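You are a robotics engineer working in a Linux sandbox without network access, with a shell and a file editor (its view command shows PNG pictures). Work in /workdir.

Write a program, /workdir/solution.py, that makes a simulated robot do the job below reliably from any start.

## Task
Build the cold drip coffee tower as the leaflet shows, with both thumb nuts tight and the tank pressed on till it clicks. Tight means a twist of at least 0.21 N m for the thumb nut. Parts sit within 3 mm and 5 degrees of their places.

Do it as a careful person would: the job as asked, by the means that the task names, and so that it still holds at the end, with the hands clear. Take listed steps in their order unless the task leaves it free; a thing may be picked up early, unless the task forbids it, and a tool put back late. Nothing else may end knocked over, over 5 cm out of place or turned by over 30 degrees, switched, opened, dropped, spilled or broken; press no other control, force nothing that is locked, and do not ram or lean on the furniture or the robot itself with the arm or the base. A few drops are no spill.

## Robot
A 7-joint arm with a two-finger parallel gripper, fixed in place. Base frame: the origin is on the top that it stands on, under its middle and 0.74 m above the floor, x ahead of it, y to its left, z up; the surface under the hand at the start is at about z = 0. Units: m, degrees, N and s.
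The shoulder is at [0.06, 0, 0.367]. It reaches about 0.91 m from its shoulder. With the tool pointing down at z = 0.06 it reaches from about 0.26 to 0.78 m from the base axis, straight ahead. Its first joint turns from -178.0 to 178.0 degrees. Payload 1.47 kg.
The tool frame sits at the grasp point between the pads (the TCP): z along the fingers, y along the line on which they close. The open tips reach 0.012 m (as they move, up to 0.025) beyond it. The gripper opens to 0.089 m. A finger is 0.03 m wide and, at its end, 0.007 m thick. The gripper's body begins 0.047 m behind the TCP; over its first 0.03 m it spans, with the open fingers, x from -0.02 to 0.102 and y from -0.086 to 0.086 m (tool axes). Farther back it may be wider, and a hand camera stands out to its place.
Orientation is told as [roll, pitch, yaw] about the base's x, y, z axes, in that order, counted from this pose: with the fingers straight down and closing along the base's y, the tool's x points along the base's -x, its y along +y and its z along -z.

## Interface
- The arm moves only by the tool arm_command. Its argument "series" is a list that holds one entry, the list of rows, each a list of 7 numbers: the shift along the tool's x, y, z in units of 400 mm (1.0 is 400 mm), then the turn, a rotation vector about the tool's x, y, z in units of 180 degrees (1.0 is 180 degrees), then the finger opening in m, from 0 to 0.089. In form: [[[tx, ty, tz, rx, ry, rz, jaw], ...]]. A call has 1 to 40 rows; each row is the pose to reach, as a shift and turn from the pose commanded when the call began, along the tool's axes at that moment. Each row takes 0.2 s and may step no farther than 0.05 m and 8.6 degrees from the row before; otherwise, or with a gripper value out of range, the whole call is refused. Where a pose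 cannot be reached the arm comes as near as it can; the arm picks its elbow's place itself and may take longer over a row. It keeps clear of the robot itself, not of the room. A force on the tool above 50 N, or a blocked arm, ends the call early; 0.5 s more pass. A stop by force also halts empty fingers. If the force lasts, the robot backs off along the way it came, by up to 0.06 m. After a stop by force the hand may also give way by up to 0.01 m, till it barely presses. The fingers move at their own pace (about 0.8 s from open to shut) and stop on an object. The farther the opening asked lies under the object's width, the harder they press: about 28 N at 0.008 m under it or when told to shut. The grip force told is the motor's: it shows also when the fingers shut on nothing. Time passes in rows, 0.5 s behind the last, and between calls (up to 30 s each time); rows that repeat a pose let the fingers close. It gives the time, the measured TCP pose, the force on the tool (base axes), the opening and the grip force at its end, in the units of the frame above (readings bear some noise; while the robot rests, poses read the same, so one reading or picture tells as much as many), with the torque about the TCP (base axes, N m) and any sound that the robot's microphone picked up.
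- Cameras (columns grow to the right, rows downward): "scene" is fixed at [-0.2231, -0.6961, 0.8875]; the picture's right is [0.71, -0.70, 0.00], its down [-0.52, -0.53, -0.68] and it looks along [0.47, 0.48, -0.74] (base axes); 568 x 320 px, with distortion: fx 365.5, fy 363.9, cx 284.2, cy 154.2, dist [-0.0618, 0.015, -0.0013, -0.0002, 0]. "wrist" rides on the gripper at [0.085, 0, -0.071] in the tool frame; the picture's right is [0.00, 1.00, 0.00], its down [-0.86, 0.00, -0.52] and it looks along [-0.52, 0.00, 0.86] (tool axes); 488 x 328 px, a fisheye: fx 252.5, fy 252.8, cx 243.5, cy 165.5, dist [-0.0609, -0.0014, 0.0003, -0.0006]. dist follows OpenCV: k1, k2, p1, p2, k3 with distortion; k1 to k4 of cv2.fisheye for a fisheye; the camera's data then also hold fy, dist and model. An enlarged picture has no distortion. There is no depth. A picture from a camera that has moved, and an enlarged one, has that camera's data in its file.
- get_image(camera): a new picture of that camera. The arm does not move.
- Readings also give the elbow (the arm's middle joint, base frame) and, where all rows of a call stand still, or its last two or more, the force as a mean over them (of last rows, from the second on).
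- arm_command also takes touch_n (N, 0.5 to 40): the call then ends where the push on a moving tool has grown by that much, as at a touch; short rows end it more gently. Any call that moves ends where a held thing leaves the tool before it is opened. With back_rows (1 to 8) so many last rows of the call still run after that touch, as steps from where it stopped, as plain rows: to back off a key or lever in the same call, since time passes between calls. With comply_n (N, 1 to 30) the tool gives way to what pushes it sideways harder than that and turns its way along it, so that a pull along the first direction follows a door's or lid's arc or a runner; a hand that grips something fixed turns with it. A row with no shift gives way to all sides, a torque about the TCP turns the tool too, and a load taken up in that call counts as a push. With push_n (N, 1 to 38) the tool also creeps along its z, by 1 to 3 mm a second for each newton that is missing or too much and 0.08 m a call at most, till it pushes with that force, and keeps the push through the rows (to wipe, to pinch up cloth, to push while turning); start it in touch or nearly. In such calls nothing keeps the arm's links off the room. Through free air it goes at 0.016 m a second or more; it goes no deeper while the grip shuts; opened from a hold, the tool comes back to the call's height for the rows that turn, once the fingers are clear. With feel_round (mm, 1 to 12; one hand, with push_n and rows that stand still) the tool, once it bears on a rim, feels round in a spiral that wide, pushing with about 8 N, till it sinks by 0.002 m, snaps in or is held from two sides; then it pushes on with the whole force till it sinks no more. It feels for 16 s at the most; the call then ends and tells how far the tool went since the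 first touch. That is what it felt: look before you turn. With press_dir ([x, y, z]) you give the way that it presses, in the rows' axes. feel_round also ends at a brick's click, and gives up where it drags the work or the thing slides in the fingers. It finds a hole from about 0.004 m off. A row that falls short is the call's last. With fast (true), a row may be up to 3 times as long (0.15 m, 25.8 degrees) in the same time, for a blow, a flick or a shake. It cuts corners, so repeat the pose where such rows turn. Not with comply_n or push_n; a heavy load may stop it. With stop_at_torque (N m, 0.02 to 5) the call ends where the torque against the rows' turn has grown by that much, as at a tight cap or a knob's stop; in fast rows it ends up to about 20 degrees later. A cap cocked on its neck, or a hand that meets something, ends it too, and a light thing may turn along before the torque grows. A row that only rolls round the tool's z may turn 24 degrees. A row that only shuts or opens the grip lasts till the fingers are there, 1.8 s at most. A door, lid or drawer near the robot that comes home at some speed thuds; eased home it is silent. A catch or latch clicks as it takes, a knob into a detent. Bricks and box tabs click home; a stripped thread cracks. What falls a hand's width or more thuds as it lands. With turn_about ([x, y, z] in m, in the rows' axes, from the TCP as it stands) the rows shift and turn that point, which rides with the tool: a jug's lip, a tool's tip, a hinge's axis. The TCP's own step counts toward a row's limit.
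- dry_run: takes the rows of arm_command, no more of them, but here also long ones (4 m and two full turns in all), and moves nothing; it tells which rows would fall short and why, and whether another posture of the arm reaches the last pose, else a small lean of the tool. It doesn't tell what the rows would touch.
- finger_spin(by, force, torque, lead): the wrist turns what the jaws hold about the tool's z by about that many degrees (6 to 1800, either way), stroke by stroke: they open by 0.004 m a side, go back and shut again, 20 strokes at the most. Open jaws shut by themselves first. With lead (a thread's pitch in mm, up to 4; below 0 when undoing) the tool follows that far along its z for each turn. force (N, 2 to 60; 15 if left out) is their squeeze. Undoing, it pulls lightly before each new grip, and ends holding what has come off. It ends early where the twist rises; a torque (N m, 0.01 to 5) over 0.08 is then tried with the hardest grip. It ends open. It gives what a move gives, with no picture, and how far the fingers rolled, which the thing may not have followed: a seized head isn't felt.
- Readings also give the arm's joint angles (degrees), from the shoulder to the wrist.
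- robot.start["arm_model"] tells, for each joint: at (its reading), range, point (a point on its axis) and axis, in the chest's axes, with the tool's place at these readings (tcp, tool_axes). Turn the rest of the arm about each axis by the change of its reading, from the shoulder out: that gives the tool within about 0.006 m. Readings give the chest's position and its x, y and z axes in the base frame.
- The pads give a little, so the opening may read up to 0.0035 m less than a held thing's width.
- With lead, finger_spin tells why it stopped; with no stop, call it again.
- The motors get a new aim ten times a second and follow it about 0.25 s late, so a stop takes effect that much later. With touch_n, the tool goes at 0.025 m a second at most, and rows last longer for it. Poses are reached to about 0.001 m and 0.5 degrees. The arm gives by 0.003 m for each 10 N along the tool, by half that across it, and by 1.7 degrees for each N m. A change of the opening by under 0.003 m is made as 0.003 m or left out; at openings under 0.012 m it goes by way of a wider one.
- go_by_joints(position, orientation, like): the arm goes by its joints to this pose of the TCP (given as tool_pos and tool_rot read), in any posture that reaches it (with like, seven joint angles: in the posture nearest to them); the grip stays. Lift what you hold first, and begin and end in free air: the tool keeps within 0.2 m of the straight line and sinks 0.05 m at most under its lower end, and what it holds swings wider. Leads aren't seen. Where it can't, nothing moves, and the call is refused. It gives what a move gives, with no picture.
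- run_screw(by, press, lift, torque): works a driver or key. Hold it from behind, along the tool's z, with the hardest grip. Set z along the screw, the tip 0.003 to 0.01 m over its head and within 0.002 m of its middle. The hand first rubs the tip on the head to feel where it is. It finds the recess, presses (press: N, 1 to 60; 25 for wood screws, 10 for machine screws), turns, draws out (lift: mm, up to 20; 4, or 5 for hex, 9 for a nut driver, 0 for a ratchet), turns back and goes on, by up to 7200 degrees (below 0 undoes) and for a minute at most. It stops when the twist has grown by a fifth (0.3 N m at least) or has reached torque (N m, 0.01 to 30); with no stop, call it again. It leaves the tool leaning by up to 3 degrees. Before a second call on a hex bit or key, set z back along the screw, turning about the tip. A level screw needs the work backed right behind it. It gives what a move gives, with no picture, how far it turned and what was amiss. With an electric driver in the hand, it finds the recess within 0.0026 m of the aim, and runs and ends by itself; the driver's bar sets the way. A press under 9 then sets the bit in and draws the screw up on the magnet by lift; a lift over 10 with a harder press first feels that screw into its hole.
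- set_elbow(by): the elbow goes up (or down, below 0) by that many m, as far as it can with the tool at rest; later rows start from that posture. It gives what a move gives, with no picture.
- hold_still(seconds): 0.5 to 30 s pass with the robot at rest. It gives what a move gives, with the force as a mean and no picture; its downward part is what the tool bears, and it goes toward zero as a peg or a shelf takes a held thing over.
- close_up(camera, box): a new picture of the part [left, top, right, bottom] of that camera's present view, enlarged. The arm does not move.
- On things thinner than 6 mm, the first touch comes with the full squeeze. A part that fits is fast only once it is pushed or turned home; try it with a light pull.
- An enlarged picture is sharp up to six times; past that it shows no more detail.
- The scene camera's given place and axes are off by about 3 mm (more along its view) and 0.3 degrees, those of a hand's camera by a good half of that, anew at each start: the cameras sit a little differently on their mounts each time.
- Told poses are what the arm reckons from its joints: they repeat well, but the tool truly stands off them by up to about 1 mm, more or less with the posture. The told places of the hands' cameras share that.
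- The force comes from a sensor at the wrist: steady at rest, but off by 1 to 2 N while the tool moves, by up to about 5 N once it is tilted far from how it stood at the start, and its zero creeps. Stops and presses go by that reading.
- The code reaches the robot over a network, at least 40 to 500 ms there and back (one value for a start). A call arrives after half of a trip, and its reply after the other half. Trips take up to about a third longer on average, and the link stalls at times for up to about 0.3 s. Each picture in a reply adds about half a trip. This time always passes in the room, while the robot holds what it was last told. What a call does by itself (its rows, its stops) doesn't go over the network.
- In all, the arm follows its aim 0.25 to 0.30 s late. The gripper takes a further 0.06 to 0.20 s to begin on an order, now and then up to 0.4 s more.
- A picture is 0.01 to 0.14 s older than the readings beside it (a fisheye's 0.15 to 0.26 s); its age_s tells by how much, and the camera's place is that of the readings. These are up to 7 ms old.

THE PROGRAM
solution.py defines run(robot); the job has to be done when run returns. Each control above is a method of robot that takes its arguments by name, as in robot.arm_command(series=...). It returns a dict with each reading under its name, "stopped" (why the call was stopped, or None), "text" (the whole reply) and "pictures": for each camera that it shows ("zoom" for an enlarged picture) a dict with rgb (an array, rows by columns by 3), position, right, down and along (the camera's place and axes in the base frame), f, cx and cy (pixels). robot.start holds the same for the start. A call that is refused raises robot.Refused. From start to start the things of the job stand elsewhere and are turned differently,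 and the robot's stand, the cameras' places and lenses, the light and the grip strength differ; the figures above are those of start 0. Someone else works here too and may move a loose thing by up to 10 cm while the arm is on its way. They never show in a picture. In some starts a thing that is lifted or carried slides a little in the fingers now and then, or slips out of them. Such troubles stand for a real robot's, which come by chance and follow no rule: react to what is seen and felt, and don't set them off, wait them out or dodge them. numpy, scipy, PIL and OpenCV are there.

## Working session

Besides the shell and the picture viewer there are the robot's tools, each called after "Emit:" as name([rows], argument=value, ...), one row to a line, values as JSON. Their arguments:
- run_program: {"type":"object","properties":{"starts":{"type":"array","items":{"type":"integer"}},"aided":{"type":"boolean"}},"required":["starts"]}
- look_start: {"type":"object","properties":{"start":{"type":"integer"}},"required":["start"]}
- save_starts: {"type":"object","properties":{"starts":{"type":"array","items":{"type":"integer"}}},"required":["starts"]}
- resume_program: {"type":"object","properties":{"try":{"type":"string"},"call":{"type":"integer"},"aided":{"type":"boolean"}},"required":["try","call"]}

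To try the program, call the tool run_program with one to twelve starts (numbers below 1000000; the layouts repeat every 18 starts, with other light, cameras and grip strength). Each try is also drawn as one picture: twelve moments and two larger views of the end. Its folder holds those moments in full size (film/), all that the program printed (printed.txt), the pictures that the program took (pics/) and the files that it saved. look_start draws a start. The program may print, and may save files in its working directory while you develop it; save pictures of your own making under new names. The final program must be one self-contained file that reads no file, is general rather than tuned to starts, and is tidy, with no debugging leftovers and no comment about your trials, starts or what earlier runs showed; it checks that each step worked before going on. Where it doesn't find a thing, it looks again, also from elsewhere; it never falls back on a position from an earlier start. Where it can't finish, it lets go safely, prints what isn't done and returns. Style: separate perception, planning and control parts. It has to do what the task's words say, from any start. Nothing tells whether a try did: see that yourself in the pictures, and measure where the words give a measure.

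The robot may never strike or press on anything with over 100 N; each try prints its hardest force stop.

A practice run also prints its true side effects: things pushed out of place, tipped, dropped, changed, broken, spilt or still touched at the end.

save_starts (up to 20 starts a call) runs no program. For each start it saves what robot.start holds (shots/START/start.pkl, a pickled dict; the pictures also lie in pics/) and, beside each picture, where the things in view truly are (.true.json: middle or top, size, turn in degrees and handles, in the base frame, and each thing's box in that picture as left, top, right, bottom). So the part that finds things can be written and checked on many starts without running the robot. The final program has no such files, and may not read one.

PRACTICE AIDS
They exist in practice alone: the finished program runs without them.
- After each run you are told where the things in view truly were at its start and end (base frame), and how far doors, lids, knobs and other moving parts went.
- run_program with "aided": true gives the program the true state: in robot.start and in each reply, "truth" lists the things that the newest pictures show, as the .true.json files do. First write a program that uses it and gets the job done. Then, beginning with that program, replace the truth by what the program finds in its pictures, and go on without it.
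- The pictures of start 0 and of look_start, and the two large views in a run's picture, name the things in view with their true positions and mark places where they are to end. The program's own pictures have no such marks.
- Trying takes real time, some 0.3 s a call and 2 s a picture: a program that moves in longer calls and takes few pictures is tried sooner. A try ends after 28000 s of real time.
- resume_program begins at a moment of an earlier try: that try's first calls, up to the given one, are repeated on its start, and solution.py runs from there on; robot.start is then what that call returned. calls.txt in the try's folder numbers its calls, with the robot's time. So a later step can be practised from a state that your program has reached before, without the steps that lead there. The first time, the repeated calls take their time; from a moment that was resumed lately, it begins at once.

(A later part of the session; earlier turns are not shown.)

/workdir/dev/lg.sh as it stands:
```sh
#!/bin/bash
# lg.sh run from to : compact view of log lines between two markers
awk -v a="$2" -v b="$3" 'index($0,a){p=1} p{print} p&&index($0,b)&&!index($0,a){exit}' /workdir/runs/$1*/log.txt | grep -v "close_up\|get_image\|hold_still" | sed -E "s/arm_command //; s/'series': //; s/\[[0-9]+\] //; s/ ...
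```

```bash
cd /workdir; dev/lg.sh 017_start75 "=== STEP 11" "=== STEP 13" 230 | awk '/finger_spin/{n++; if(n%6!=1) next} {print}' | grep -v "^[0-9]* {[0-9]* rows->\[-\?0,-\?0,-\?0" | head -120
```

```text
# === STEP 11 thumb nut call 532
# move 0.2s thumb nut [403.4,22.1,7.3] t0.0 y-0.0 hold 0 room 28.4 spot None
533 {'1 rows->[0,0,0,0,0,0,48]'} 760.4 [0.2906,-0.0416,0.3002] [0,0,-174.4] [-0.2,-0.2,0] [0.03,-0.02,0.01] 0.0481 0.0 mean force: [-0.12,-0.21,-0.07]
534 go_by_joints {} 762.6 [0.3522,-0.0088,0.2745] [-4.6,0.9,-175.8] [-0.2,-0.1,-0.2] [0.01,-0.01,0.03] 0.0481 0.1 
535 go_by_joints {} 764.1 [0.4035,0.0215,0.2201] [-0.1,-0.1,-180] [-0.3,0.3,0] [-0.04,-0.05,0.01] 0.0481 0.1 
536 go_by_joints {} 765.4 [0.4039,0.022,0.1481] [0,-0.4,-180] [-0.1,0.2,0.2] [-0.04,-0.02,0.02] 0.0481 0.0 
# d135 _sight w1.46 ev0.98 len0.18 d [0.9,0.7,-0.2] 0.0deg thumb nut [404.3,22.9,7.1] t0.0 y180.0  T[0.404,0.023,0.008],0)]
539 {'3 rows->[0.9,-0.7,80.2,0,-0,-0,48]','touch_n': 5} 770.8 [0.405,0.0227,0.0682] [0,-0.3,-180] [-0.2,0.3,0.4] [-0.03,-0.03,0.02] 0.0481 0.1 
540 {'1 rows->[-0,-0,22,0,0,0,48]','touch_n': 5} 772.3 [0.4047,0.0229,0.0458] [0,-0.3,-180] [-0.3,0.1,0.2] [-0.01,-0.04,0.02] 0.0481 0.0 
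# d136 _sight w1.47 ev0.99 len0.18 d [0.9,0.8,-0] 0.0deg thumb nut [404.3,22.9,7.3] t0.0 y-180.0  T[0.404,0.023,0.008],0)]
543 {'6 rows->[0,-0.1,17.8,0,0,-0,48]','touch_n': 5} 775.8 [0.4048,0.0229,0.0284] [0,-0.3,-180] [-0.1,0,0.2] [0,-0.01,0.02] 0.0481 0.1 
544 {'1 rows->[0,0,0,0,0,0,18]'} 777.1 [0.4047,0.0229,0.0283] [0,-0.3,-180] [-0.1,0.2,0] [-0.03,-0.01,0.02] 0.0297 27.8 mean force: [-0.11,0.08,0.22]
# d137 take w1.43 ev1.00 len0.14 d [-0.1,0.5,-0.2] 0.0deg thumb nut [404.2,22.3,7.1] t0.0 y-180.0  T[0.404,0.023,0.008],0)]
# d138 take w1.43 ev0.99 len0.14 d [-0.4,0,-0.4] 0.0deg thumb nut [403.8,22.3,6.7] t0.0 y-180.0  T[0.404,0.023,0.008],0)]
547 {'1 rows->[0,0,-18,0,0,0,18]'} 779.4 [0.4041,0.0227,0.0471] [0,-0.1,-179.9] [-0.4,-0.1,-0.6] [0.02,-0.05,0.01] 0.0297 27.6 
548 {'1 rows->[0,0,-22,0,0,0,18]'} 780.3 [0.4048,0.0227,0.0687] [0,-0.1,-180] [0.2,-0.1,-0.8] [0.03,0.03,0.01] 0.0297 28.2 
549 {'2 rows->[0,0,-80,0,0,0,18]'} 781.5 [0.4047,0.023,0.1482] [-0.1,-0.1,180] [-0.3,0,-0.6] [0,-0.05,0.01] 0.0297 28.0 
# d139 check w1.47 ev1.00 len0.14 d [-0.8,0,-0.7] 0.0deg thumb nut [404,22.7,126.4] t0.3 y-180.0  T[0.405,0.023,0.127],0)]
# d140 check w1.47 ev1.00 len0.14 d [-1,0,-1] 0.2deg thumb nut [403.7,22.7,126.2] t0.1 y-180.0  T[0.405,0.023,0.127],0)]
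# in hand [-0.3,-0.6,28.7] [-0.006,0.002,-1]
552 go_by_joints {} 786.0 [0.505,0.0065,0.2779] [2.3,1.5,174.4] [-0.2,0.2,-0.5] [-0.03,-0.03,0.01] 0.0297 28.3 
553 go_by_joints {} 787.4 [0.5392,0.0187,0.4185] [0,-0.2,171.3] [-0.2,0.1,-0.5] [-0.01,-0.03,0.02] 0.0297 27.5 
554 go_by_joints {} 789.0 [0.4377,-0.1132,0.3704] [-3.6,-1.7,149.2] [-0.3,-0.1,-0.6] [0.03,-0.03,0.01] 0.0297 28.1 
555 go_by_joints {} 790.5 [0.3054,-0.1821,0.3078] [-0.1,-0.2,126] [-0.2,0,-0.4] [0.02,-0.04,0.02] 0.0297 27.9 
556 {'1 rows->[0,40,0.1,-0,-0,0,18]'} 791.4 [0.2724,-0.2054,0.3079] [0,-0.3,125.7] [-0.3,0.2,-0.7] [-0.02,-0.05,0.02] 0.0297 28.3 
560 {'2 rows->[-0,-80,-0.1,-0,-0,0,18]'} 794.1 [0.3376,-0.1578,0.3078] [0,-0.2,125.8] [-0.6,-0.2,-0.6] [0.03,-0.09,0.02] 0.0297 28.0 
# d141 _sight_seat w1.39 ev0.92 len0.06 d [-0.9,-0.1,0.7] 0.1deg rods [297.2,-111.4,121.4] t0.0 y95.8  T[0.298,-0.111,0.132],0)]
# d142 _sight_seat w1.45 ev0.97 len0.03 d [0,-0,-0] 0.0deg rod [304.3,-181.1,121.4] t0.0 y95.8 
# d143 check w1.45 ev0.99 len0.14 d [-0.2,0.4,-0.4] 0.0deg thumb nut [336.9,-157.9,286.1] t0.1 y125.7  T[0.337,-0.158,0.287],0)]
# d144 check w1.45 ev0.98 len0.14 d [-0.4,0.7,-0.7] 0.4deg thumb nut [336.6,-157.6,285.8] t0.3 y125.7  T[0.337,-0.158,0.287],0)]
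# in hand [-0.3,-0.6,28.7] [-0.006,0.002,-1]
565 {'2 rows->[-0.4,40.9,-0.6,0,-0,0.1,18]'} 797.9 [0.3038,-0.1817,0.3084] [0,-0.2,125.7] [-0.1,0.2,-0.8] [-0.02,0,0.01] 0.0297 27.7 
566 {'1 rows->[0.2,-0.1,31,0,0,0,18]','touch_n': 4} 799.8 [0.304,-0.1817,0.2776] [0,-0.2,125.7] [-0.2,0.4,-0.4] [-0.05,-0.03,0.02] 0.0297 28.0 
567 {'11 rows->[0.1,-0,16,0,0,0,18]','touch_n': 4} 802.1 [0.3048,-0.1817,0.2701] [0,-0.3,125.7] [0.1,0.5,0.5] [0.02,-0.03,0.02] 0.0297 27.0 stopped in row 8: TOUCH
568 {'6 rows->[0,0,0,0,0,0,18]','push_n': 8,'press_dir': [0.006,-0.002,1],'feel_round': 3} 819.3 [0.3045,-0.1849,0.2638] [-0.5,-0.4,123.2] [4.9,5,8.3] [0.12,-0.19,-0.08] 0.0297 27.6 mean force: [2.18,1.18,7.22] | the tool went sin
# insert True [0.4,-3.1,5.3]
569 {'1 rows->[0,0,0,0,0,0,40]'} 821.3 [0.3057,-0.1848,0.2635] [-0.3,-0.4,123.1] [-0.5,0.1,-0.2] [-0.01,-0.08,0.02] 0.0396 0.2 mean force: [0.42,0.21,-0.36]
570 {'13 rows->[-3.3,-1.9,0.3,-0.7,-0.1,-90.3,40]'} 824.6 [0.3011,-0.1821,0.2583] [-0.4,-0.7,-147.4] [0.1,-2.5,-0.5] [-0.04,-0.03,-0.02] 0.04 1.1 
571 finger_spin {'by': 140,'force': 15,'torque': 0.3,'lead': 1.25} 832.9 [0.307,-0.1812,0.2588] [1,0.2,72.2] [-0.2,0.3,0.2] [-0.03,-0.03,0.02] 0.0444 0.1 mean force: [-0.08,0.15,0.1] | fingers rolled: 140.0 | strokes: 2
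572 {'21 rows->[0.7,2.6,0,0.7,1.1,-141.2,40]'} 837.8 [0.3043,-0.181,0.2587] [0.3,-0.1,-146.2] [-0.2,0.3,0] [-0.04,-0.03,0.02] 0.0405 0.0 
574 {'20 rows->[-4.7,1.3,0,-0,0.3,-139.9,40]'} 850.8 [0.3043,-0.1808,0.2585] [0.3,0,-146.4] [-0.3,0.2,0.2] [-0.01,-0.04,0.02] 0.04 0.0 
576 {'21 rows->[-6.3,0.7,0,-0.2,0.1,-140.2,40]'} 864.0 [0.3044,-0.1813,0.2589] [0.3,-0.1,-146.2] [0,0.1,0] [0,0,0.01] 0.0396 0.2 
578 {'21 rows->[-7.3,-0.5,-0.2,0.4,-0.1,-140.1,40]'} 877.2 [0.3041,-0.1814,0.2585] [0.1,0.2,-146.2] [-0.2,0,-0.2] [0,-0.04,0.02] 0.0405 0.0 
580 {'20 rows->[-8.5,-1.2,-0.4,0.2,-0.1,-139.9,40]'} 890.2 [0.3042,-0.1805,0.2591] [-0.1,0,-146.4] [-0.2,0,-0.4] [0,-0.03,0.02] 0.04 0.0 
582 {'21 rows->[-10.5,-2.4,0,-0.2,-0.2,-140.1,40]'} 903.4 [0.3043,-0.1808,0.2586] [0,-0.2,-146.5] [-0.6,0.1,0] [0,-0.09,0.01] 0.0396 0.0 
583 finger_spin {'by': 140,'force': 15,'torque': 0.3,'lead': 1.25} 911.8 [0.2973,-0.1921,0.2584] [0,-0.1,73.4] [-0.4,0.1,0.1] [-0.01,-0.06,0.01] 0.0444 0.0 mean force: [-0.39,0.01,0.2] | fingers rolled: 140.0 | strokes: 2
584 {'21 rows->[-12.6,-3.5,-0.1,-0.1,0,-140.1,40]'} 916.7 [0.3043,-0.1811,0.2582] [-0.3,-0.1,-146.2] [0,0.5,0] [-0.06,-0.01,0] 0.0391 0.0 
586 {'20 rows->[-14,-4.4,-0.4,-0.1,0.2,-140,40]'} 929.7 [0.3046,-0.1805,0.2585] [0,-0.2,-146.5] [-0.5,0.3,0.2] [-0.05,-0.08,0.02] 0.04 0.1 
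588 {'21 rows->[-15.9,-5.1,-0.3,0.3,0,-140.2,40]'} 943.2 [0.3046,-0.1805,0.2586] [0,0,-146.2] [-0.5,0.3,-0.2] [-0.04,-0.07,0.03] 0.0396 0.0 
590 {'20 rows->[-16.5,-4.4,-0.3,-0,-0.1,-139.8,40]'} 956.2 [0.3039,-0.1811,0.2584] [0,0,-146.5] [-0.4,0.1,0] [-0.01,-0.06,0.01] 0.0396 0.0 
592 {'21 rows->[-17.8,-6.8,-0.2,-0.2,-0.1,-140.1,40]'} 969.4 [0.3046,-0.181,0.2587] [0.2,-0.1,-146.7] [-0.8,0.4,0.6] [-0.05,-0.11,0.01] 0.04 0.1 
594 {'20 rows->[-19.1,-6.7,-0.5,-0,-0,-140,40]'} 982.5 [0.3044,-0.1817,0.2593] [0.1,-0.2,-146.6] [-0.2,0.3,0] [-0.04,-0.04,0.02] 0.0396 0.0 
595 finger_spin {'by': 140,'force': 15,'torque': 0.3,'lead': 1.25} 990.8 [0.2919,-0.1989,0.2587] [0,0.3,73.7] [-0.5,0,0.2] [0,-0.07,0.01] 0.0444 0.0 mean force: [-0.25,0.02,0.02] | fingers rolled: 140.0 | strokes: 2
596 {'20 rows->[-20.6,-6.9,-0.1,0.4,-0.1,-139.8,40]'} 995.5 [0.3047,-0.1815,0.2591] [-0.2,0,-146.8] [-0.1,0,0.2] [0,-0.02,0.02] 0.0396 0.0 
598 {'21 rows->[-21.6,-7.2,0.1,-0.4,0.1,-140.4,40]'} 1008.7 [0.3053,-0.181,0.2588] [-0.2,-0.2,-146.3] [-0.3,0.3,0] [-0.05,-0.05,0.01] 0.0405 0.0 
600 {'20 rows->[-22.2,-6.1,-0.1,0.2,-0.2,-139.9,40]'} 1021.6 [0.3043,-0.1812,0.2593] [-0.3,-0.1,-146.5] [-0.3,0.2,0.1] [-0.04,-0.05,0.01] 0.04 0.0 
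602 {'1 rows->[0,0,0,0,0,0,48]'} 1038.4 [0.2914,-0.1902,0.2591] [0.1,-0.3,117.5] [-0.3,0.3,-0.1] [-0.05,-0.04,0.01] 0.0483 0.1 mean force: [-0.33,0.23,-0.04]
603 {'1 rows->[-0.1,0,-25,0,0,0,48]'} 1039.3 [0.2915,-0.1902,0.2843] [0,-0.2,117.5] [-0.3,-0.1,0.1] [0.01,-0.05,0.01] 0.0483 0.1 
# d145 _verify w0.86 ev0.76 len0.17 d [3.1,-1.8,-0.9] 0.0deg thumb nut [307.4,-182.8,236.4] t0.0 y95.8  T[0.291,-0.189,0.237],0)]
606 {'1 rows->[-0.1,0,-24.3,0,0,0,48]'} 1041.7 [0.2913,-0.19,0.3093] [0,-0.2,117.5] [-0.3,0.4,-0.3] [-0.05,-0.04,0.01] 0.0483 0.0 
# RECOVER Astray the thumb nut is not on its seat
608 {'1 rows->[0,0,0,0,0,0,89]'} 1044.1 [0.2913,-0.1901,0.3089] [0.1,-0.3,117.5] [-0.2,0.3,-0.5] [-0.03,-0.04,0.02] 0.0883 0.1 mean force: [-0.34,0.2,-0.38]
609 go_by_joints {} 1046.0 [0.2006,-0.3191,0.4492] [0.2,0.2,64.6] [-0.5,0.2,0] [-0.03,-0.07,0.01] 0.0883 0.0 
612 go_by_joints {} 1049.4 [0.3757,-0.1475,0.4292] [-0.1,14.8,155] [-0.1,0,0.4] [0.01,-0.01,0.02] 0.0883 0.0 
615 go_by_joints {} 1052.4 [0.3787,-0.0821,0.4293] [0,15,-160.2] [-0.1,-0.1,0.4] [0.01,-0.01,0.01] 0.0883 0.0 
# guess 0.5s 1 False base [294.4,-118.8,121.5] t0.0 y86.5 
618 go_by_joints {} 1056.9 [0.334,-0.2238,0.4087] [-0.1,-0.2,140.6] [-0.5,0.3,0.1] [-0.05,-0.08,0.02] 0.0883 0.2 
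# d146 _verify w1.46 ev0.98 len0.18 d [-0.5,-0.6,-0.1] 0.0deg thumb nut [290.2,-189.2,236.7] t0.0 y86.3  T[0.291,-0.189,0.237],0)]
# === STEP 12 thumb nut call 620
# move 0.1s thumb nut [131,308.3,7.4] t0.0 y0.0 hold 0 room 21.1 spot None
621 {'1 rows->[0,0,0,0,0,-0,48]'} 1060.0 [0.3343,-0.2233,0.4087] [-0.1,-0.2,140.7] [-0.3,0.5,0.2] [-0.08,-0.05,0.01] 0.0483 0.0 mean force: [-0.32,0.42,0.07]
622 go_by_joints {} 1063.2 [0.4186,0.1223,0.2714] [0.1,0,-154.7] [-0.1,0.2,0.4] [-0.04,-0.01,0.01] 0.0483 0.0 
623 go_by_joints {} 1066.0 [0.1375,0.3376,0.148] [0.1,0,-90] [-0.5,0.6,-0.1] [-0.07,-0.09,0] 0.0483 0.2 
# d147 _sight w1.46 ev0.98 len0.18 d [-0.4,0.1,-0.2] 0.0deg thumb nut [130.7,308.4,7.1] t0.0 y-90.0  T[0.131,0.309,0.008],0)]
626 {'3 rows->[-29.1,-7.1,80.2,0,-0,-0,48]','touch_n': 5} 1071.5 [0.1306,0.3084,0.068] [0.1,0,-90.1] [-0.3,-0.2,0.1] [0.03,-0.05,0.01] 0.0483 0.0 
627 {'1 rows->[0,-0,22,0,0,0,48]','touch_n': 5} 1073.1 [0.1304,0.3084,0.0462] [0.1,0,-90.1] [-0.3,0.2,0.5] [-0.03,-0.06,0.02] 0.0483 0.1 
# d148 _sight w1.47 ev0.99 len0.18 d [-0.2,0.2,-0.3] 0.0deg thumb nut [130.8,308.5,7.1] t0.0 y-90.0  T[0.131,0.309,0.008],0)]
630 {'7 rows->[0.1,0.2,18,-0,0,-0,48]','touch_n': 5} 1076.8 [0.1305,0.3088,0.0279] [0.1,0.1,-90] [-0.2,0.1,0.1] [-0.02,-0.03,0.01] 0.0483 0.1 
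631 {'1 rows->[0,0,0,0,0,0,18]'} 1078.1 [0.1304,0.3086,0.0279] [0.1,0.1,-90] [-0.5,0,0] [-0.03,-0.05,0.01] 0.0297 27.6 mean force: [-0.27,0.09,0.19]
# d149 take w1.44 ev1.00 len0.14 d [-0.5,-0,-0.1] 0.0deg thumb nut [130.4,308.5,7] t0.0 y-90.0  T[0.131,0.309,0.008],0)]
# d150 take w1.43 ev0.99 len0.14 d [0,-0.3,-0.4] 0.0deg thumb nut [130.4,308.2,6.6] t0.0 y-90.0  T[0.131,0.309,0.008],0)]
634 {'1 rows->[-0,0,-18,0,0,0,18]'} 1080.4 [0.1304,0.3081,0.0455] [0.1,0,-90.1] [-0.2,0.2,-0.5] [-0.04,-0.03,0.01] 0.0297 27.5 
635 {'1 rows->[-0,0,-22,0,0,0,18]'} 1081.3 [0.1306,0.3076,0.0681] [0.1,0.1,-90] [0.2,0.4,0] [-0.06,0.02,0.01] 0.0297 27.4 
636 {'3 rows->[29.2,6.7,-80,0,0,0,18]'} 1082.6 [0.1375,0.3376,0.1487] [0.1,0,-90] [-0.6,0.1,-0.7] [-0.01,-0.1,0.01] 0.0297 28.0 
# d151 check w1.46 ev1.00 len0.14 d [-0,-0.5,-0.4] 0.0deg thumb nut [137.3,336.6,126.7] t0.0 y-90.0  T[0.138,0.338,0.128],0)]
# d152 check w1.46 ev1.00 len0.14 d [-0,-0.5,-0.5] 0.1deg thumb nut [137.3,336.5,126.6] t0.1 y-90.0  T[0.138,0.338,0.128],0)]
# in hand [0,-0.6,28.7] [0,0.003,-1]
639 go_by_joints {} 1086.3 [0.3224,0.1635,0.2392] [1.1,0.1,-152.2] [-0.3,0.4,-0.5] [-0.05,-0.04,0.01] 0.0297 28.0 
640 go_by_joints {} 1088.2 [0.2991,-0.0497,0.3077] [0.1,0,146.1] [-0.2,0.1,-0.5] [-0.02,-0.03,0.01] 0.0297 27.9 
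641 {'1 rows->[-0,40,0.1,0,0,0,18]'} 1089.0 [0.2772,-0.0828,0.3077] [0,0,146.2] [-0.3,0.1,-0.6] [-0.02,-0.05,0.01] 0.0297 28.1 
645 {'2 rows->[0,-80,-0.2,0,0,0,18]'} 1091.6 [0.3215,-0.0158,0.3083] [0.1,0,146.3] [-0.1,0.4,-0.4] [-0.07,-0.02,0] 0.0297 27.7 
# d153 _sight_seat w1.41 ev0.97 len0.03 d [-0.1,-0.3,0.6] 0.3deg rods [295.2,-119.1,121.4] t0.0 y86.6  T[0.295,-0.119,0.132],0)]
# d154 _sight_seat w1.41 ev0.97 len0.03 d [0,-0,0.1] 0.0deg rod [299.3,-49.2,121.5] t0.0 y86.6 
# d155 check w1.45 ev0.99 len0.14 d [-0.3,0.2,-0.2] 0.0deg thumb nut [321,-15.8,286.6] t0.1 y146.3  T[0.321,-0.016,0.287],0)]
# d156 check w1.46 ev0.99 len0.14 d [-0.5,0.3,-0.5] 0.6deg thumb nut [320.7,-15.6,286.3] t0.7 y146.3  T[0.321,-0.016,0.287],0)]
# in hand [0,-0.6,28.7] [0,0.003,-1]
650 {'2 rows->[-0.2,40.5,-0.6,-0,0,-0.3,18]'} 1095.3 [0.2986,-0.0493,0.3085] [0.1,0,146.2] [-0.3,0.6,-0.5] [-0.08,-0.05,0.01] 0.0297 28.1 
651 {'1 rows->[-0,-0.1,31,0,0,0,18]','touch_n': 4} 1097.2 [0.299,-0.0493,0.2776] [0.1,0,146.2] [-0.5,0.2,-0.1] [-0.03,-0.09,0.02] 0.0297 28.0 
652 {'11 rows->[-0,-0,16,0,0,0,18]','touch_n': 4} 1099.9 [0.2996,-0.0488,0.2652] [0.1,0,146.3] [-0.3,0.3,0.5] [0.02,-0.06,0.03] 0.0297 27.9 stopped in row 10: TOUCH
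# insert True [0.5,0.8,6.6]
653 {'1 rows->[0,0,0,0,0,0,40]'} 1100.9 [0.2989,-0.0496,0.2652] [0.1,0,146.3] [-0.2,0.1,0.1] [-0.01,-0.03,0.01] 0.0396 0.1 mean force: [-0.11,0.31,0.21]
654 {'14 rows->[0,-0.5,-0,0.1,0.1,-91.9,40]'} 1104.4 [0.2993,-0.0491,0.2652] [0,-0.1,-121.5] [-0.3,0.1,0] [-0.02,-0.04,0.01] 0.0396 0.1 
656 {'3 rows->[-0.1,0.4,-0,-0.1,-0.1,-20,40]'} 1125.1 [0.2996,-0.0492,0.2648] [-0.1,0.1,-121.7] [-0.3,0.4,0] [-0.06,-0.06,0.01] 0.0405 0.0 
658 {'21 rows->[0.6,-0.1,-0,-0.1,0.2,-140.1,40]'} 1138.3 [0.2998,-0.0494,0.2642] [0.1,-0.2,-121.5] [-0.6,0.1,0.1] [-0.01,-0.09,0.01] 0.04 0.1 
659 finger_spin {'by': 140,'force': 15,'torque': 0.3,'lead': 1.25} 1146.6 [0.299,-0.0485,0.2644] [0.1,0,98.5] [-0.1,0.3,0.3] [-0.04,-0.01,0.01] 0.0444 0.1 mean force: [-0.17,0.45,-0.23] | fingers rolled: 140.0 | strokes: 2
660 {'20 rows->[0.7,-0.2,-0,0,0.1,-139.9,40]'} 1151.3 [0.2998,-0.0488,0.2639] [0.1,-0.1,-121.5] [-0.7,0.7,0.1] [-0.1,-0.11,0.02] 0.0396 0.1 
662 {'3 rows->[0,0.4,0,0.3,0.2,-20.2,40]'} 1172.0 [0.2994,-0.0491,0.2631] [-0.1,-0.1,-121.7] [-0.2,0.3,0.6] [-0.03,-0.02,0.02] 0.0405 0.0 
664 {'21 rows->[0.7,0.1,-0,-0.1,0,-140.2,40]'} 1185.2 [0.2996,-0.049,0.2623] [0,-0.1,-121.6] [-0.5,0.2,0.3] [-0.03,-0.07,0.01] 0.04 0.0 
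666 {'21 rows->[0.8,-0.1,-0,-0.1,0,-140.1,40]'} 1198.5 [0.2996,-0.0496,0.2627] [0.1,0,-121.6] [-0.1,0,-0.1] [0.01,-0.03,0.01] 0.0396 0.2 
668 {'3 rows->[-0,0.6,0,-0.1,0.4,-19.9,40]'} 1219.1 [0.2995,-0.0492,0.2612] [-0.1,0,-121.7] [-0.4,0.1,-0.3] [-0.01,-0.06,0.02] 0.04 0.0 
670 {'20 rows->[0.8,-0.2,0,-0,-0.1,-139.9,40]'} 1232.1 [0.2996,-0.0488,0.2616] [-0.1,0,-121.5] [-0.2,0.4,0.3] [-0.05,-0.04,0.01] 0.04 0.1 
671 finger_spin {'by': 140,'force': 15,'torque': 0.3,'lead': 1.25} 1240.4 [0.299,-0.0487,0.2609] [0,-0.2,98.5] [-0.3,0.2,0.2] [-0.03,-0.05,0.01] 0.0444 0.0 mean force: [-0.17,0.29,-0.35] | fingers rolled: 140.0 | strokes: 2
672 {'20 rows->[0.5,-0.3,-0,-0.2,0.1,-139.9,40]'} 1245.1 [0.2994,-0.0491,0.261] [-0.1,-0.1,-121.5] [-0.2,0.3,0.2] [-0.03,-0.03,0.02] 0.0396 0.1 
674 {'3 rows->[-0.5,0.5,-0,-0.1,0.1,-20.3,40]'} 1265.8 [0.2998,-0.0497,0.2605] [0,0,-121.9] [-0.2,0.6,0.5] [-0.08,-0.03,0.02] 0.0405 0.1 
676 {'21 rows->[1.2,-0.4,-0,-0.2,-0.2,-140.1,40]'} 1279.0 [0.2997,-0.0495,0.2602] [0,0.1,-121.6] [-0.3,0.7,0.1] [-0.09,-0.05,0.01] 0.04 0.1 
678 {'20 rows->[1,-0.2,0,0.1,-0.2,-140,40]'} 1292.0 [0.2997,-0.049,0.2604] [0,0,-121.5] [0,0.3,0] [-0.03,-0.01,0.02] 0.0396 0.0 
680 {'3 rows->[-0.1,0.5,0,-0.1,0.3,-20,40]'} 1312.7 [0.2992,-0.0486,0.2595] [-0.1,0.1,-121.5] [-0.1,0.6,0.1] [-0.08,-0.01,0.02] 0.0405 0.0 
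682 {'21 rows->[0.3,-0,0,-0,-0.1,-140.1,40]'} 1325.9 [0.2999,-0.0494,0.2598] [0,0,-121.6] [0,0.3,0.4] [-0.04,0,0.01] 0.04 0.0 
683 finger_spin {'by': 140,'force': 15,'torque': 0.3,'lead': 1.25} 1334.2 [0.2992,-0.0483,0.259] [-0.1,-0.3,98.1] [-0.4,0.5,0.3] [-0.06,-0.05,0.02] 0.0449 0.1 mean force: [-0.21,0.38,-0.22] | fingers rolled: 140.0 | strokes: 2
684 {'21 rows->[0.9,-0,-0,-0.4,0,-140.3,40]'} 1339.1 [0.2993,-0.0488,0.259] [-0.1,-0.2,-121.3] [-0.1,0.3,0.1] [-0.05,0,0.02] 0.0396 0.0 
```

```bash
cd /workdir; grep -h "feel_round" runs/01[67]_*/log.txt | sed -E "s/.*'feel_round': 3\} //; s/\[[^]]*\] mean force/ mf/" | cut -c1-420; echo; grep -h "^# insert" runs/01[67]_*/log.txt | awk '{print $3}' | sort | uniq -c; grep -H "finger_spin" runs/017_start72/log.txt | sed -n '1p;3p;16,18p' | cut -c1-600
```

```text
180.4 [0.2538, -0.2273, 0.2465] [0.1, -44.8, 135.8] [-1.5, 1.1, 0.3] [0.12, 0.03, -0.01] 0.0209 26.0  mf: [-0.01, 0.64, 0.45] | the tool went since the first touch: [-0.0005, 0.0014, -0.0796]
248.8 [0.2857, -0.0901, 0.2482] [0.0, -42.9, 136.4] [0.2, -0.7, 0.1] [0.14, -0.06, -0.04] 0.0192 23.4  mf: [0.1, -0.36, 3.24] | the tool went since the first touch: [-0.0023, 0.0028, -0.0796]
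286.4 [0.2571, 0.1554, 0.2468] [0.0, -44.8, -123.3] [-0.3, -0.7, -0.2] [0.06, -0.02, -0.07] 0.0195 27.7  mf: [-0.21, -0.53, -0.25]
357.7 [0.2249, 0.2892, 0.2463] [0.0, -44.2, -137.5] [-0.1, -0.6, -0.1] [0.08, -0.02, -0.06] 0.0208 28.0  mf: [0.0, -0.51, 3.01] | the tool went since the first touch: [-0.0032, -0.0025, -0.0798]
482.0 [0.263, 0.2274, 0.1864] [-0.5, -0.3, -78.8] [0.5, 0.1, -0.5] [-0.02, 0.07, 0.01] 0.0152 27.6  mf: [0.2, 0.03, 0.0] | the tool went since the first touch: [-0.0012, -0.0009, -0.0767]
675.9 [0.2559, 0.1543, 0.238] [0.1, 3.7, -167.7] [0.0, 0.2, -0.5] [-0.04, 0.02, 0.0] 0.0195 25.2  mf: [-0.3, 0.21, 0.36] | the tool went since the first touch: [-0.0017, -0.001, -0.0494]
738.5 [0.2276, 0.2913, 0.2384] [0.1, 0.1, -92.9] [0.0, 0.4, -0.5] [-0.07, -0.01, 0.0] 0.0195 25.7  mf: [-0.28, 0.32, 0.23] | the tool went since the first touch: [-0.0009, -0.0016, -0.0798]
851.2 [0.2574, 0.1539, 0.2612] [0.5, 0.4, -167.2] [0.4, 0.7, -0.1] [-0.07, -0.02, 0.0] 0.0223 26.5  mf: [-1.64, -0.32, 6.9] | the tool went since the first touch: [-0.0035, -0.0014, -0.0078] | stopped in row 6: it sank and bears again, or is held from two sides; the commanded pose is now the measured one
870.1 [0.2526, 0.1515, 0.2494] [-0.8, 12.7, -166.2] [0.5, 0.7, 0.5] [-0.08, -0.01, -0.02] 0.0223 26.6  mf: [-1.14, -1.01, 3.95] | the tool went since the first touch: [-0.0017, -0.002, -0.0174] | stopped in row 6: it sank and bears again, or is held from two sides; the commanded pose is now the measured one
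921.0 [0.224, 0.2894, 0.2475] [0.6, -0.2, -136.7] [-0.1, 0.3, 0.6] [-0.06, -0.05, 0.0] 0.0223 27.5  mf: [-0.92, -0.96, 3.85] | the tool went since the first touch: [-0.0009, -0.0008, -0.0206] | stopped in row 6: it sank and bears again, or is held from two sides; the commanded pose is now the measured one
974.8 [0.2566, 0.1526, 0.2644] [-0.1, 0.5, -166.2] [0.0, 1.0, 0.0] [-0.09, -0.02, 0.02] 0.0288 27.7  mf: [-2.51, -0.38, 5.07] | the tool went since the first touch: [-0.0017, -0.0006, -0.0056] | stopped in row 6: it sank and bears again, or is held from two sides; the commanded pose is now the measured one
1312.6 [0.224, 0.289, 0.2641] [0.3, 0.3, -136.3] [-0.4, 0.6, 0.2] [-0.03, -0.06, -0.01] 0.0295 27.7  mf: [-2.04, -1.07, 4.65] | the tool went since the first touch: [-0.0015, -0.0001, -0.0062] | stopped in row 6: it sank and bears again, or is held from two sides; the commanded pose is now the measured one
1596.2 [0.2421, 0.2201, 0.2474] [-0.3, -0.1, -135.6] [-7.7, 5.3, 7.0] [-0.01, 0.27, -0.11] 0.0332 23.9  mf: [-1.81, 0.93, 6.6] | the tool went since the first touch: [-0.0001, -0.002, 0.0006]
839.2 [0.3574, -0.1273, 0.2473] [0.1, -0.3, 141.5] [-0.1, 0.8, -0.5] [-0.1, -0.03, 0.01] 0.024 27.6  mf: [-1.59, 1.34, 3.12] | the tool went since the first touch: [-0.0004, 0.0009, -0.0205] | stopped in row 6: it sank and bears again, or is held from two sides; the commanded pose is now the measured one
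824.1 [0.2669, -0.183, 0.2512] [-0.2, -11.9, 167.2] [-1.2, 0.0, 1.1] [0.0, -0.21, -0.02] 0.0222 27.1  mf: [-2.49, 0.76, 4.23] | the tool went since the first touch: [-0.0013, 0.0005, -0.0193] | stops so far: 12, the hardest at 133 N | stopped in row 6: it sank and bears again, or is held from two sides; the commanded pose is now the measured one
322.3 [0.233, -0.17, 0.2468] [0.4, -44.9, 141.7] [-0.4, 0.2, -0.2] [-0.02, -0.05, -0.03] 0.0192 24.2  mf: [-0.58, 0.27, -0.18]
267.6 [0.2914, -0.0417, 0.2459] [0.0, -45.3, 170.5] [-1.2, 2.3, 0.2] [0.09, 0.07, -0.01] 0.0191 26.1  mf: [-0.93, 1.66, 0.69]
552.0 [0.305, -0.1809, 0.2391] [0.1, 0.2, 170.4] [-0.5, -0.2, -0.3] [0.05, -0.03, 0.01] 0.0196 26.9  mf: [-0.46, 0.24, 0.66] | the tool went since the first touch: [-0.001, 0.0013, -0.0791]
609.7 [0.2911, -0.0415, 0.2385] [0.0, 1.0, -174.2] [-0.3, 0.2, 0.3] [0.03, 0.01, 0.02] 0.0196 25.6  mf: [-0.66, 0.49, 0.91] | the tool went since the first touch: [-0.0022, 0.0013, -0.0796]
707.3 [0.304, -0.1811, 0.2472] [-0.2, 0.0, 170.8] [-0.1, 0.3, 0.6] [-0.01, 0.01, 0.02] 0.0223 27.0  mf: [-1.47, 1.0, 4.33] | the tool went since the first touch: [-0.0012, 0.0012, -0.0214] | stopped in row 6: it sank and bears again, or is held from two sides; the commanded pose is now the measured one
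754.6 [0.2905, -0.0421, 0.2475] [0.0, -0.1, -174.5] [-0.1, 0.2, 0.5] [-0.03, -0.01, 0.02] 0.0239 27.8  mf: [-1.97, 0.85, 4.52] | the tool went since the first touch: [-0.0011, -0.0001, -0.0204] | stopped in row 6: it sank and bears again, or is held from two sides; the commanded pose is now the measured one
819.3 [0.3045, -0.1849, 0.2638] [-0.5, -0.4, 123.2] [4.9, 5.0, 8.3] [0.12, -0.19, -0.08] 0.0297 27.6  mf: [2.18, 1.18, 7.22] | the tool went since the first touch: [-0.0006, -0.0028, -0.0057]
1414.5 [0.2941, -0.1176, 0.2465] [0.1, 0.0, 146.8] [-1.1, -0.1, 0.7] [-0.07, -0.04, 0.03] 0.0352 27.9  mf: [0.1, 1.92, 5.78] | the tool went since the first touch: [0.0004, 0.0014, 0.0] | stopped in row 6: it sank and bears again, or is held from two sides; the commanded pose is now the measured one
1566.2 [0.296, -0.1178, 0.3507] [0.5, 0.1, 147.4] [-1.9, -0.8, 7.8] [-0.13, 0.0, 0.02] 0.0177 27.8  mf: [-0.18, 0.43, 7.98] | the tool went since the first touch: [0.0018, 0.0015, -0.0022]
203.9 [0.3499, -0.1484, 0.2482] [0.3, -43.9, 129.9] [-0.8, 0.9, 1.0] [-0.16, -0.16, 0.01] 0.0192 28.3  mf: [-0.95, 0.65, 6.07] | the tool went since the first touch: [-0.002, 0.0033, -0.0799]
265.5 [0.4755, -0.0904, 0.2472] [1.0, -44.6, -141.3] [-2.6, 0.3, -0.7] [-0.01, -0.09, 0.14] 0.0192 25.0  mf: [-2.33, 0.09, -0.48] | the tool went since the first touch: [-0.0017, 0.0, -0.08]
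484.9 [0.4136, -0.118, 0.1766] [-0.2, -12.2, -156.0] [-1.1, 0.0, 0.4] [-0.05, -0.2, 0.03] 0.0384 28.0  mf: [-2.38, 0.44, 3.13] | the tool went since the first touch: [-0.0019, 0.0002, -0.0252] | stopped in row 6: it sank and bears again, or is held from two sides; the commanded pose is now the measured one
589.0 [0.3492, -0.1464, 0.2378] [0.5, 1.4, 129.0] [-0.8, 0.5, 0.1] [-0.02, -0.11, 0.02] 0.0197 25.7  mf: [-1.3, 0.67, 0.82] | the tool went since the first touch: [-0.0018, 0.0014, -0.08]
650.1 [0.4768, -0.09, 0.2388] [0.0, 0.0, 143.9] [-0.8, 0.4, 0.0] [-0.04, -0.14, 0.01] 0.0197 25.8  mf: [-0.68, 0.29, 0.03]
763.4 [0.3499, -0.1466, 0.2481] [0.1, 0.4, 174.0] [-0.8, 0.1, 0.4] [0.01, -0.14, 0.02] 0.024 27.4  mf: [-2.07, 0.79, 3.69] | the tool went since the first touch: [-0.0015, 0.0001, -0.0215] | stopped in row 6: it sank and bears again, or is held from two sides; the commanded pose is now the measured one
863.6 [0.3488, -0.1472, 0.2644] [0.4, -0.2, 129.1] [-0.6, 0.3, 0.3] [-0.03, -0.12, 0.01] 0.0288 27.1  mf: [-2.49, 2.25, 4.41] | the tool went since the first touch: [-0.0012, 0.0007, -0.0053] | stopped in row 6: it sank and bears again, or is held from two sides; the commanded pose is now the measured one
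1179.7 [0.4793, -0.0892, 0.2637] [-0.6, 1.3, 140.1] [6.0, -2.2, 7.4] [-0.07, -0.21, -0.06] 0.0295 27.8  mf: [0.16, 1.25, 7.32] | the tool went since the first touch: [0.0027, 0.0011, -0.0017]
1448.9 [0.461, -0.1349, 0.2487] [0.0, -1.4, 165.0] [-0.8, 0.1, 0.7] [0.01, -0.16, 0.01] 0.0331 25.5  mf: [-1.9, 0.44, 3.36] | the tool went since the first touch: [-0.0012, 0.0002, -0.0182] | stopped in row 6: it sank and bears again, or is held from two sides; the commanded pose is now the measured one
274.9 [0.0892, -0.1833, 0.2472] [-0.4, -45.1, 107.2] [1.1, 2.2, 0.7] [0.13, 0.01, 0.01] 0.0207 27.6  mf: [0.79, 1.31, 0.62]
1176.2 [0.2719, 0.0038, 0.2639] [-0.3, 0.3, 151.5] [0.7, -0.4, 1.3] [0.06, 0.07, 0.01] 0.03 28.0  mf: [-1.63, 0.56, 6.05] | the tool went since the first touch: [-0.0009, 0.001, -0.0053] | stopped in row 6: it sank and bears again, or is held from two sides; the commanded pose is now the measured one
171.1 [0.2645, -0.1573, 0.2483] [1.2, -43.7, 170.7] [0.8, 2.0, -0.6] [-0.21, 0.15, 0.22] 0.0192 27.7  mf: [0.84, 2.01, 2.71] | the tool went since the first touch: [-0.0044, 0.0007, -0.08]
234.4 [0.2864, -0.021, 0.2477] [0.4, -44.3, -158.8] [1.7, 1.7, -0.2] [-0.18, 0.19, 0.11] 0.0208 27.9  mf: [1.75, 1.75, 2.7] | the tool went since the first touch: [-0.0042, -0.0026, -0.0794]
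495.9 [0.2668, -0.1581, 0.2381] [0.0, 1.0, 171.5] [-0.4, 0.1, 0.4] [-0.01, -0.01, 0.02] 0.0195 25.8  mf: [-0.64, 0.25, 0.65] | the tool went since the first touch: [-0.0015, 0.0005, -0.0791]
644.6 [0.2672, -0.1575, 0.2472] [0.1, 0.1, 171.8] [-0.3, 0.3, 1.1] [0.01, -0.01, 0.0] 0.0231 27.9  mf: [-1.27, 1.06, 4.23] | the tool went since the first touch: [-0.0008, 0.0007, -0.0204] | stopped in row 6: it sank and bears again, or is held from two sides; the commanded pose is now the measured one
273.2 [0.1592, -0.2521, 0.2475] [0.3, -44.7, 136.1] [1.1, 0.2, 0.8] [-0.07, 0.04, 0.11] 0.0192 23.9  mf: [1.02, 0.36, 1.0]

     13 False
    122 True
runs/017_start72/log.txt:552 [1168] finger_spin {'by': 140, 'force': 15, 'torque': 0.3, 'lead': 1.25} 913.8 [0.2184, -0.1431, 0.2638] [0.0, -0.1, 68.7] [0.2, 0.6, -1.4] [-0.08, 0.03, 0.01] 0.0444 0.1 [-92.6, -73.4, 44.1, 164.9, 42.1, 84.5, 29.2] mean force: [-0.01, 0.08, -1.34] | fingers rolled: 140.0 | strokes: 2
runs/017_start72/log.txt:556 [1263] finger_spin {'by': 140, 'force': 15, 'torque': 0.3, 'lead': 1.25} 951.7 [0.218, -0.1433, 0.2626] [0.0, 0.0, 68.6] [0.4, 1.0, -1.3] [-0.13, 0.04, 0.01] 0.0448 0.1 [-92.5, -73.3, 44.3, 165.2, 42.3, 84.1, 29.2] mean force: [0.02, 0.21, -1.26] | fingers rolled: 140.0 | strokes: 2
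runs/017_start72/log.txt:582 [1856] finger_spin {'by': 140, 'force': 15, 'torque': 0.3, 'lead': 1.25} 1207.9 [0.218, -0.1435, 0.2561] [-0.1, -0.3, 155.6] [0.3, 0.0, -1.3] [0.02, 0.04, 0.0] 0.0452 0.0 [-87.2, -68.5, 42.0, 166.4, 39.2, 79.1, -53.5] mean force: [0.2, 0.15, -1.31] | fingers rolled: 91.0 | strokes: 3 | stopped: the twist at the wrist rose to the torque asked for
runs/017_start72/log.txt:648 [1973] finger_spin {'by': 140, 'force': 15, 'torque': 0.3, 'lead': 1.25} 1322.8 [0.3574, -0.1282, 0.2656] [-0.1, 0.1, 86.8] [0.0, 0.0, -1.4] [0.02, 0.01, -0.01] 0.0448 0.1 [-29.4, -24.5, 6.0, 151.2, 3.0, 53.1, 67.5] mean force: [0.04, -0.09, -1.54] | fingers rolled: 140.0 | strokes: 2
runs/017_start72/log.txt:650 [1995] finger_spin {'by': 140, 'force': 15, 'torque': 0.3, 'lead': 1.25} 1336.1 [0.3577, -0.1271, 0.2649] [-0.1, 0.0, 86.7] [0.2, -0.4, -1.8] [0.07, 0.04, 0.0] 0.0448 0.0 [-28.7, -24.4, 5.4, 151.3, 2.9, 53.0, 67.7] mean force: [0.36, -0.46, -1.76] | fingers rolled: 140.0 | strokes: 2
```

```bash
cd /workdir; cat > dev/ins.py <<'E'
# per insertion: the touch heights relative to the target
import glob,re,sys
for f in sorted(glob.glob('/workdir/runs/%s*/log.txt'%sys.argv[1])):
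    out=[];step=None;fr=0
    for l in open(f):
        m=re.match(r'# === STEP (\d+)',l)
        if m: step=int(m.group(1))
        if 'feel_round' in l: fr+=1
        m=re.match(r'# insert (\w+) \[(.*)\]',l)
        if m:
            out.append('%d%s%s:%s'%(step,'' if m.group(1)=='True' else '!','F'*fr,m.group(2).replace(' ','')));fr=0
    print(f.split('/')[3][4:],' '.join(out))
E
python3 dev/ins.py 017
```

```text
start72 0:0.3,0.2,-0.7 1:-0.1,0.2,-0.6 2:0.3,-0.4,1.9 3:1.1,-0.2,-1.4 4:0.9,-0.3,-0.7 5:1.5,-0.6,-0.4 6:0.2,-0.3,-1.0 7:0.7,-0.2,-1.3 8:0.7,-0.3,-1.3 9:-0.1,-0.4,-2.0 10F:-0.6,1.0,-2.5 11:-0.1,0.3,6.6 12:0.3,-0.0,7.0 13:0.5,-0.6,0.7 14:0.6,-0.1,-0.1 15:0.0,0.1,-0.3
start73 0:0.5,0.3,-0.9 1:0.5,-0.1,-1.0 2:-0.2,0.1,-1.0 3:0.2,-0.4,-2.4 4:0.0,-0.3,-0.1 5:0.5,-0.8,0.6 6:0.4,0.0,-1.7 7:0.8,-0.9,-0.4 8:-0.1,-0.3,-1.6 9:0.8,-0.5,-1.1 10F:-0.6,0.4,-0.9 11:0.3,-0.1,6.6 12:0.3,-0.0,7.0 13:0.8,-0.0,-0.1 14:0.0,-0.2,-0.1 15:0.3,-0.2,-3.7
start74 0F:0.5,-0.0,-0.5 1:-0.1,0.1,0.0 2:-0.6,-0.3,-2.0 3:0.5,-0.1,-0.8 4:1.0,-0.5,0.2 5:0.9,-0.6,1.5 6:0.4,0.1,-1.6
start75 0:0.5,0.2,0.2 1F:0.1,-0.2,-1.6 2:0.3,0.6,0.4 3:0.2,-0.2,0.7 4:1.3,-0.1,-0.3 5:0.8,-0.4,-1.6 6F:-0.1,0.9,-1.9 7F:-1.2,1.4,-2.0 8:1.2,-0.1,-1.3 9F:-1.0,0.7,-2.4 10F:-0.8,0.1,-1.1 11F:0.4,-3.1,5.3 12:0.5,0.8,6.6 13F:0.5,1.7,0.0 14:0.1,-0.1,-0.4 15!F:2.5,1.4,5.6 15:0.1,0.3,-2.9
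start79 0F:-1.9,2.7,-4.0 1F:-1.5,-0.8,-0.4 2:0.1,-0.9,2.3 3:-0.2,-0.1,-1.3 4F:-1.5,0.4,1.0 5:0.9,-0.2,-0.5 6F:-1.0,1.5,-1.4 7F:-0.3,0.5,-0.5 8!:0.0,0.0,4.2 8:-0.4,0.0,-1.3 9F:-1.0,0.3,-2.5 10:0.2,0.1,0.4 11F:-0.8,0.2,5.8 12F:2.3,1.5,5.1 13F:-1.4,1.0,-0.2 14:0.1,-0.2,0.3 15:0.6,0.1,0.6
start83 0:0.7,1.1,0.3 1F:0.1,0.3,-1.2
start85 0:-0.2,0.1,-1.6 1:0.2,0.5,-0.7 2:-0.1,0.2,-2.4 3:0.7,-0.6,-0.4 4:0.4,-0.3,-0.5 5:0.8,-0.5,0.3 6:0.3,0.1,-2.8 7:0.6,-0.0,-2.2 8:0.9,-0.2,-0.8 9:0.2,-0.0,-1.0 10:0.8,0.0,-0.0 11:0.6,-0.0,6.3 12F:-0.6,0.7,5.5 13:0.5,-0.8,-0.2 14:0.8,-0.2,0.3 15:0.4,0.6,-3.7
start87 0F:-3.6,0.6,-0.0 1F:-3.7,-2.3,-3.3 2:-0.2,0.4,0.5 3:0.5,0.2,-1.8 4:0.6,0.0,0.8 5:0.5,-0.0,-0.5 6F:-0.2,0.4,-1.6 7:-0.2,0.1,-1.8 8:0.3,0.1,-0.9 9F:-1.0,0.4,-3.1
start88 
start89 0F:0.9,-0.0,-0.7 1!:0.2,-0.9,216.9 1!:0.5,-0.7,216.0 1!:0.5,-0.4,217.0 1:0.7,0.1,-0.5
```

```bash
cd /workdir; grep -h -B2 "finger_spin" runs/012_start18/log.txt | cut -c1-330 | head -24; grep -h "finger_spin" runs/01[45]_*/log.txt | cut -c1-330 | head -8; sed -n 1,12p runs/017_start72/calls.txt; grep -c . runs/017_start72/calls.txt
```

```text
# onrod thumb nut ([0.219, -0.143, 0.245], -159.0, 0, [0.237, 0.252]) expected [ 0.2194 -0.1432  0.2453]
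450 [639] get_image {'camera': 'wrist'} 
451 [828] finger_spin {'by': 720, 'force': 15, 'torque': 0.3, 'lead': 1.25} 550.3 [0.2181, -0.1423, 0.2638] [0.2, -0.6, 4.9] [-0.2, -1.4, 0.0] [0.19, -0.03, 0.0] 0.0444 0.1 [-90.3, -71.8, 42.3, 165.5, 40.8, 82.8, 94.6] mean force: [-0.62, -1.56, -0.11] | fingers rolled: 630.0 | strokes: 7
--
# spun thumb nut ([0.218, -0.142, 0.243], -70.0, 0, [0.235, 0.25]) expected [ 0.2194 -0.1432  0.2453]
454 [830] get_image {'camera': 'wrist'} 
455 [995] finger_spin {'by': 720, 'force': 15, 'torque': 0.3, 'lead': 1.25} 623.2 [0.2183, -0.1423, 0.2624] [0.1, -0.6, -15.8] [-0.1, -1.3, 0.4] [0.19, -0.03, 0.0] 0.044 0.2 [-92.4, -74.0, 44.0, 165.5, 42.8, 84.5, 113.4] mean force: [-0.28, -1.53, 0.38] | fingers rolled: 420.0 | strokes: 7
--
# spun thumb nut ([0.218, -0.142, 0.241], -129.0, 0, [0.234, 0.249]) expected [ 0.2194 -0.1432  0.2453]
458 [997] get_image {'camera': 'wrist'} 
459 [1139] finger_spin {'by': 720, 'force': 15, 'torque': 0.3, 'lead': 1.25} 685.4 [0.218, -0.1421, 0.261] [0.2, -0.8, -16.2] [-0.6, -1.2, 0.5] [0.17, -0.09, 0.0] 0.0448 0.0 [-92.1, -73.9, 44.0, 165.9, 42.9, 84.2, 113.8] mean force: [-0.5, -1.27, 0.56] | fingers rolled: 280.0 | strokes: 6
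--
# spun thumb nut ([0.218, -0.142, 0.24], -51.0, 0, [0.233, 0.248]) expected [ 0.2194 -0.1432  0.2453]
462 [1141] get_image {'camera': 'wrist'} 
463 [1277] finger_spin {'by': 720, 'force': 15, 'torque': 0.3, 'lead': 1.25} 747.6 [0.2178, -0.1421, 0.2585] [0.3, -1.2, -16.9] [-0.6, -1.6, -0.1] [0.23, -0.1, 0.01] 0.0452 0.1 [-91.9, -74.0, 44.0, 166.4, 43.5, 83.8, 114.4] mean force: [-0.76, -1.38, -0.1] | fingers rolled: 280.0 | strokes: 6
--
# onrod thumb nut ([0.358, -0.128, 0.245], -160.0, 0, [0.237, 0.252]) expected [ 0.3578 -0.1284  0.2448]
540 [1365] get_image {'camera': 'wrist'} 
541 [1472] finger_spin {'by': 720, 'force': 15, 'torque': 0.3, 'lead': 1.25} 870.0 [0.3572, -0.1278, 0.2632] [0.2, 0.6, -24.2] [-1.1, -1.6, 0.0] [0.24, -0.17, -0.01] 0.0444 0.0 [-69.1, -32.5, 43.8, 149.7, 26.0, 58.4, 159.4] mean force: [-0.99, -1.63, -0.2] | fingers rolled: 720.0 | strokes: 5
--
# spun thumb nut ([0.358, -0.128, 0.242], -159.0, 0, [0.235, 0.25]) expected [ 0.3578 -0.1284  0.2448]
544 [1474] get_image {'camera': 'wrist'} 
545 [1599] finger_spin {'by': 720, 'force': 15, 'torque': 0.3, 'lead': 1.25} 921.6 [0.3579, -0.1284, 0.2612] [0.7, 0.1, -24.6] [-1.0, -1.9, 0.2] [0.28, -0.16, 0.0] 0.0444 0.1 [-58.7, -28.3, 34.0, 150.7, 19.7, 55.1, 165.0] mean force: [-0.94, -1.88, 0.33] | fingers rolled: 720.0 | strokes: 5
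--
1 0.9 s arm_command
2 3.2 s go_by_joints
3 5.8 s go_by_joints
4 7.2 s hold_still
5 7.5 s get_image
6 10.7 s go_by_joints
7 12.1 s hold_still
8 12.5 s get_image
9 14.2 s go_by_joints
10 15.5 s hold_still
11 15.8 s get_image
12 18.0 s go_by_joints
822
```

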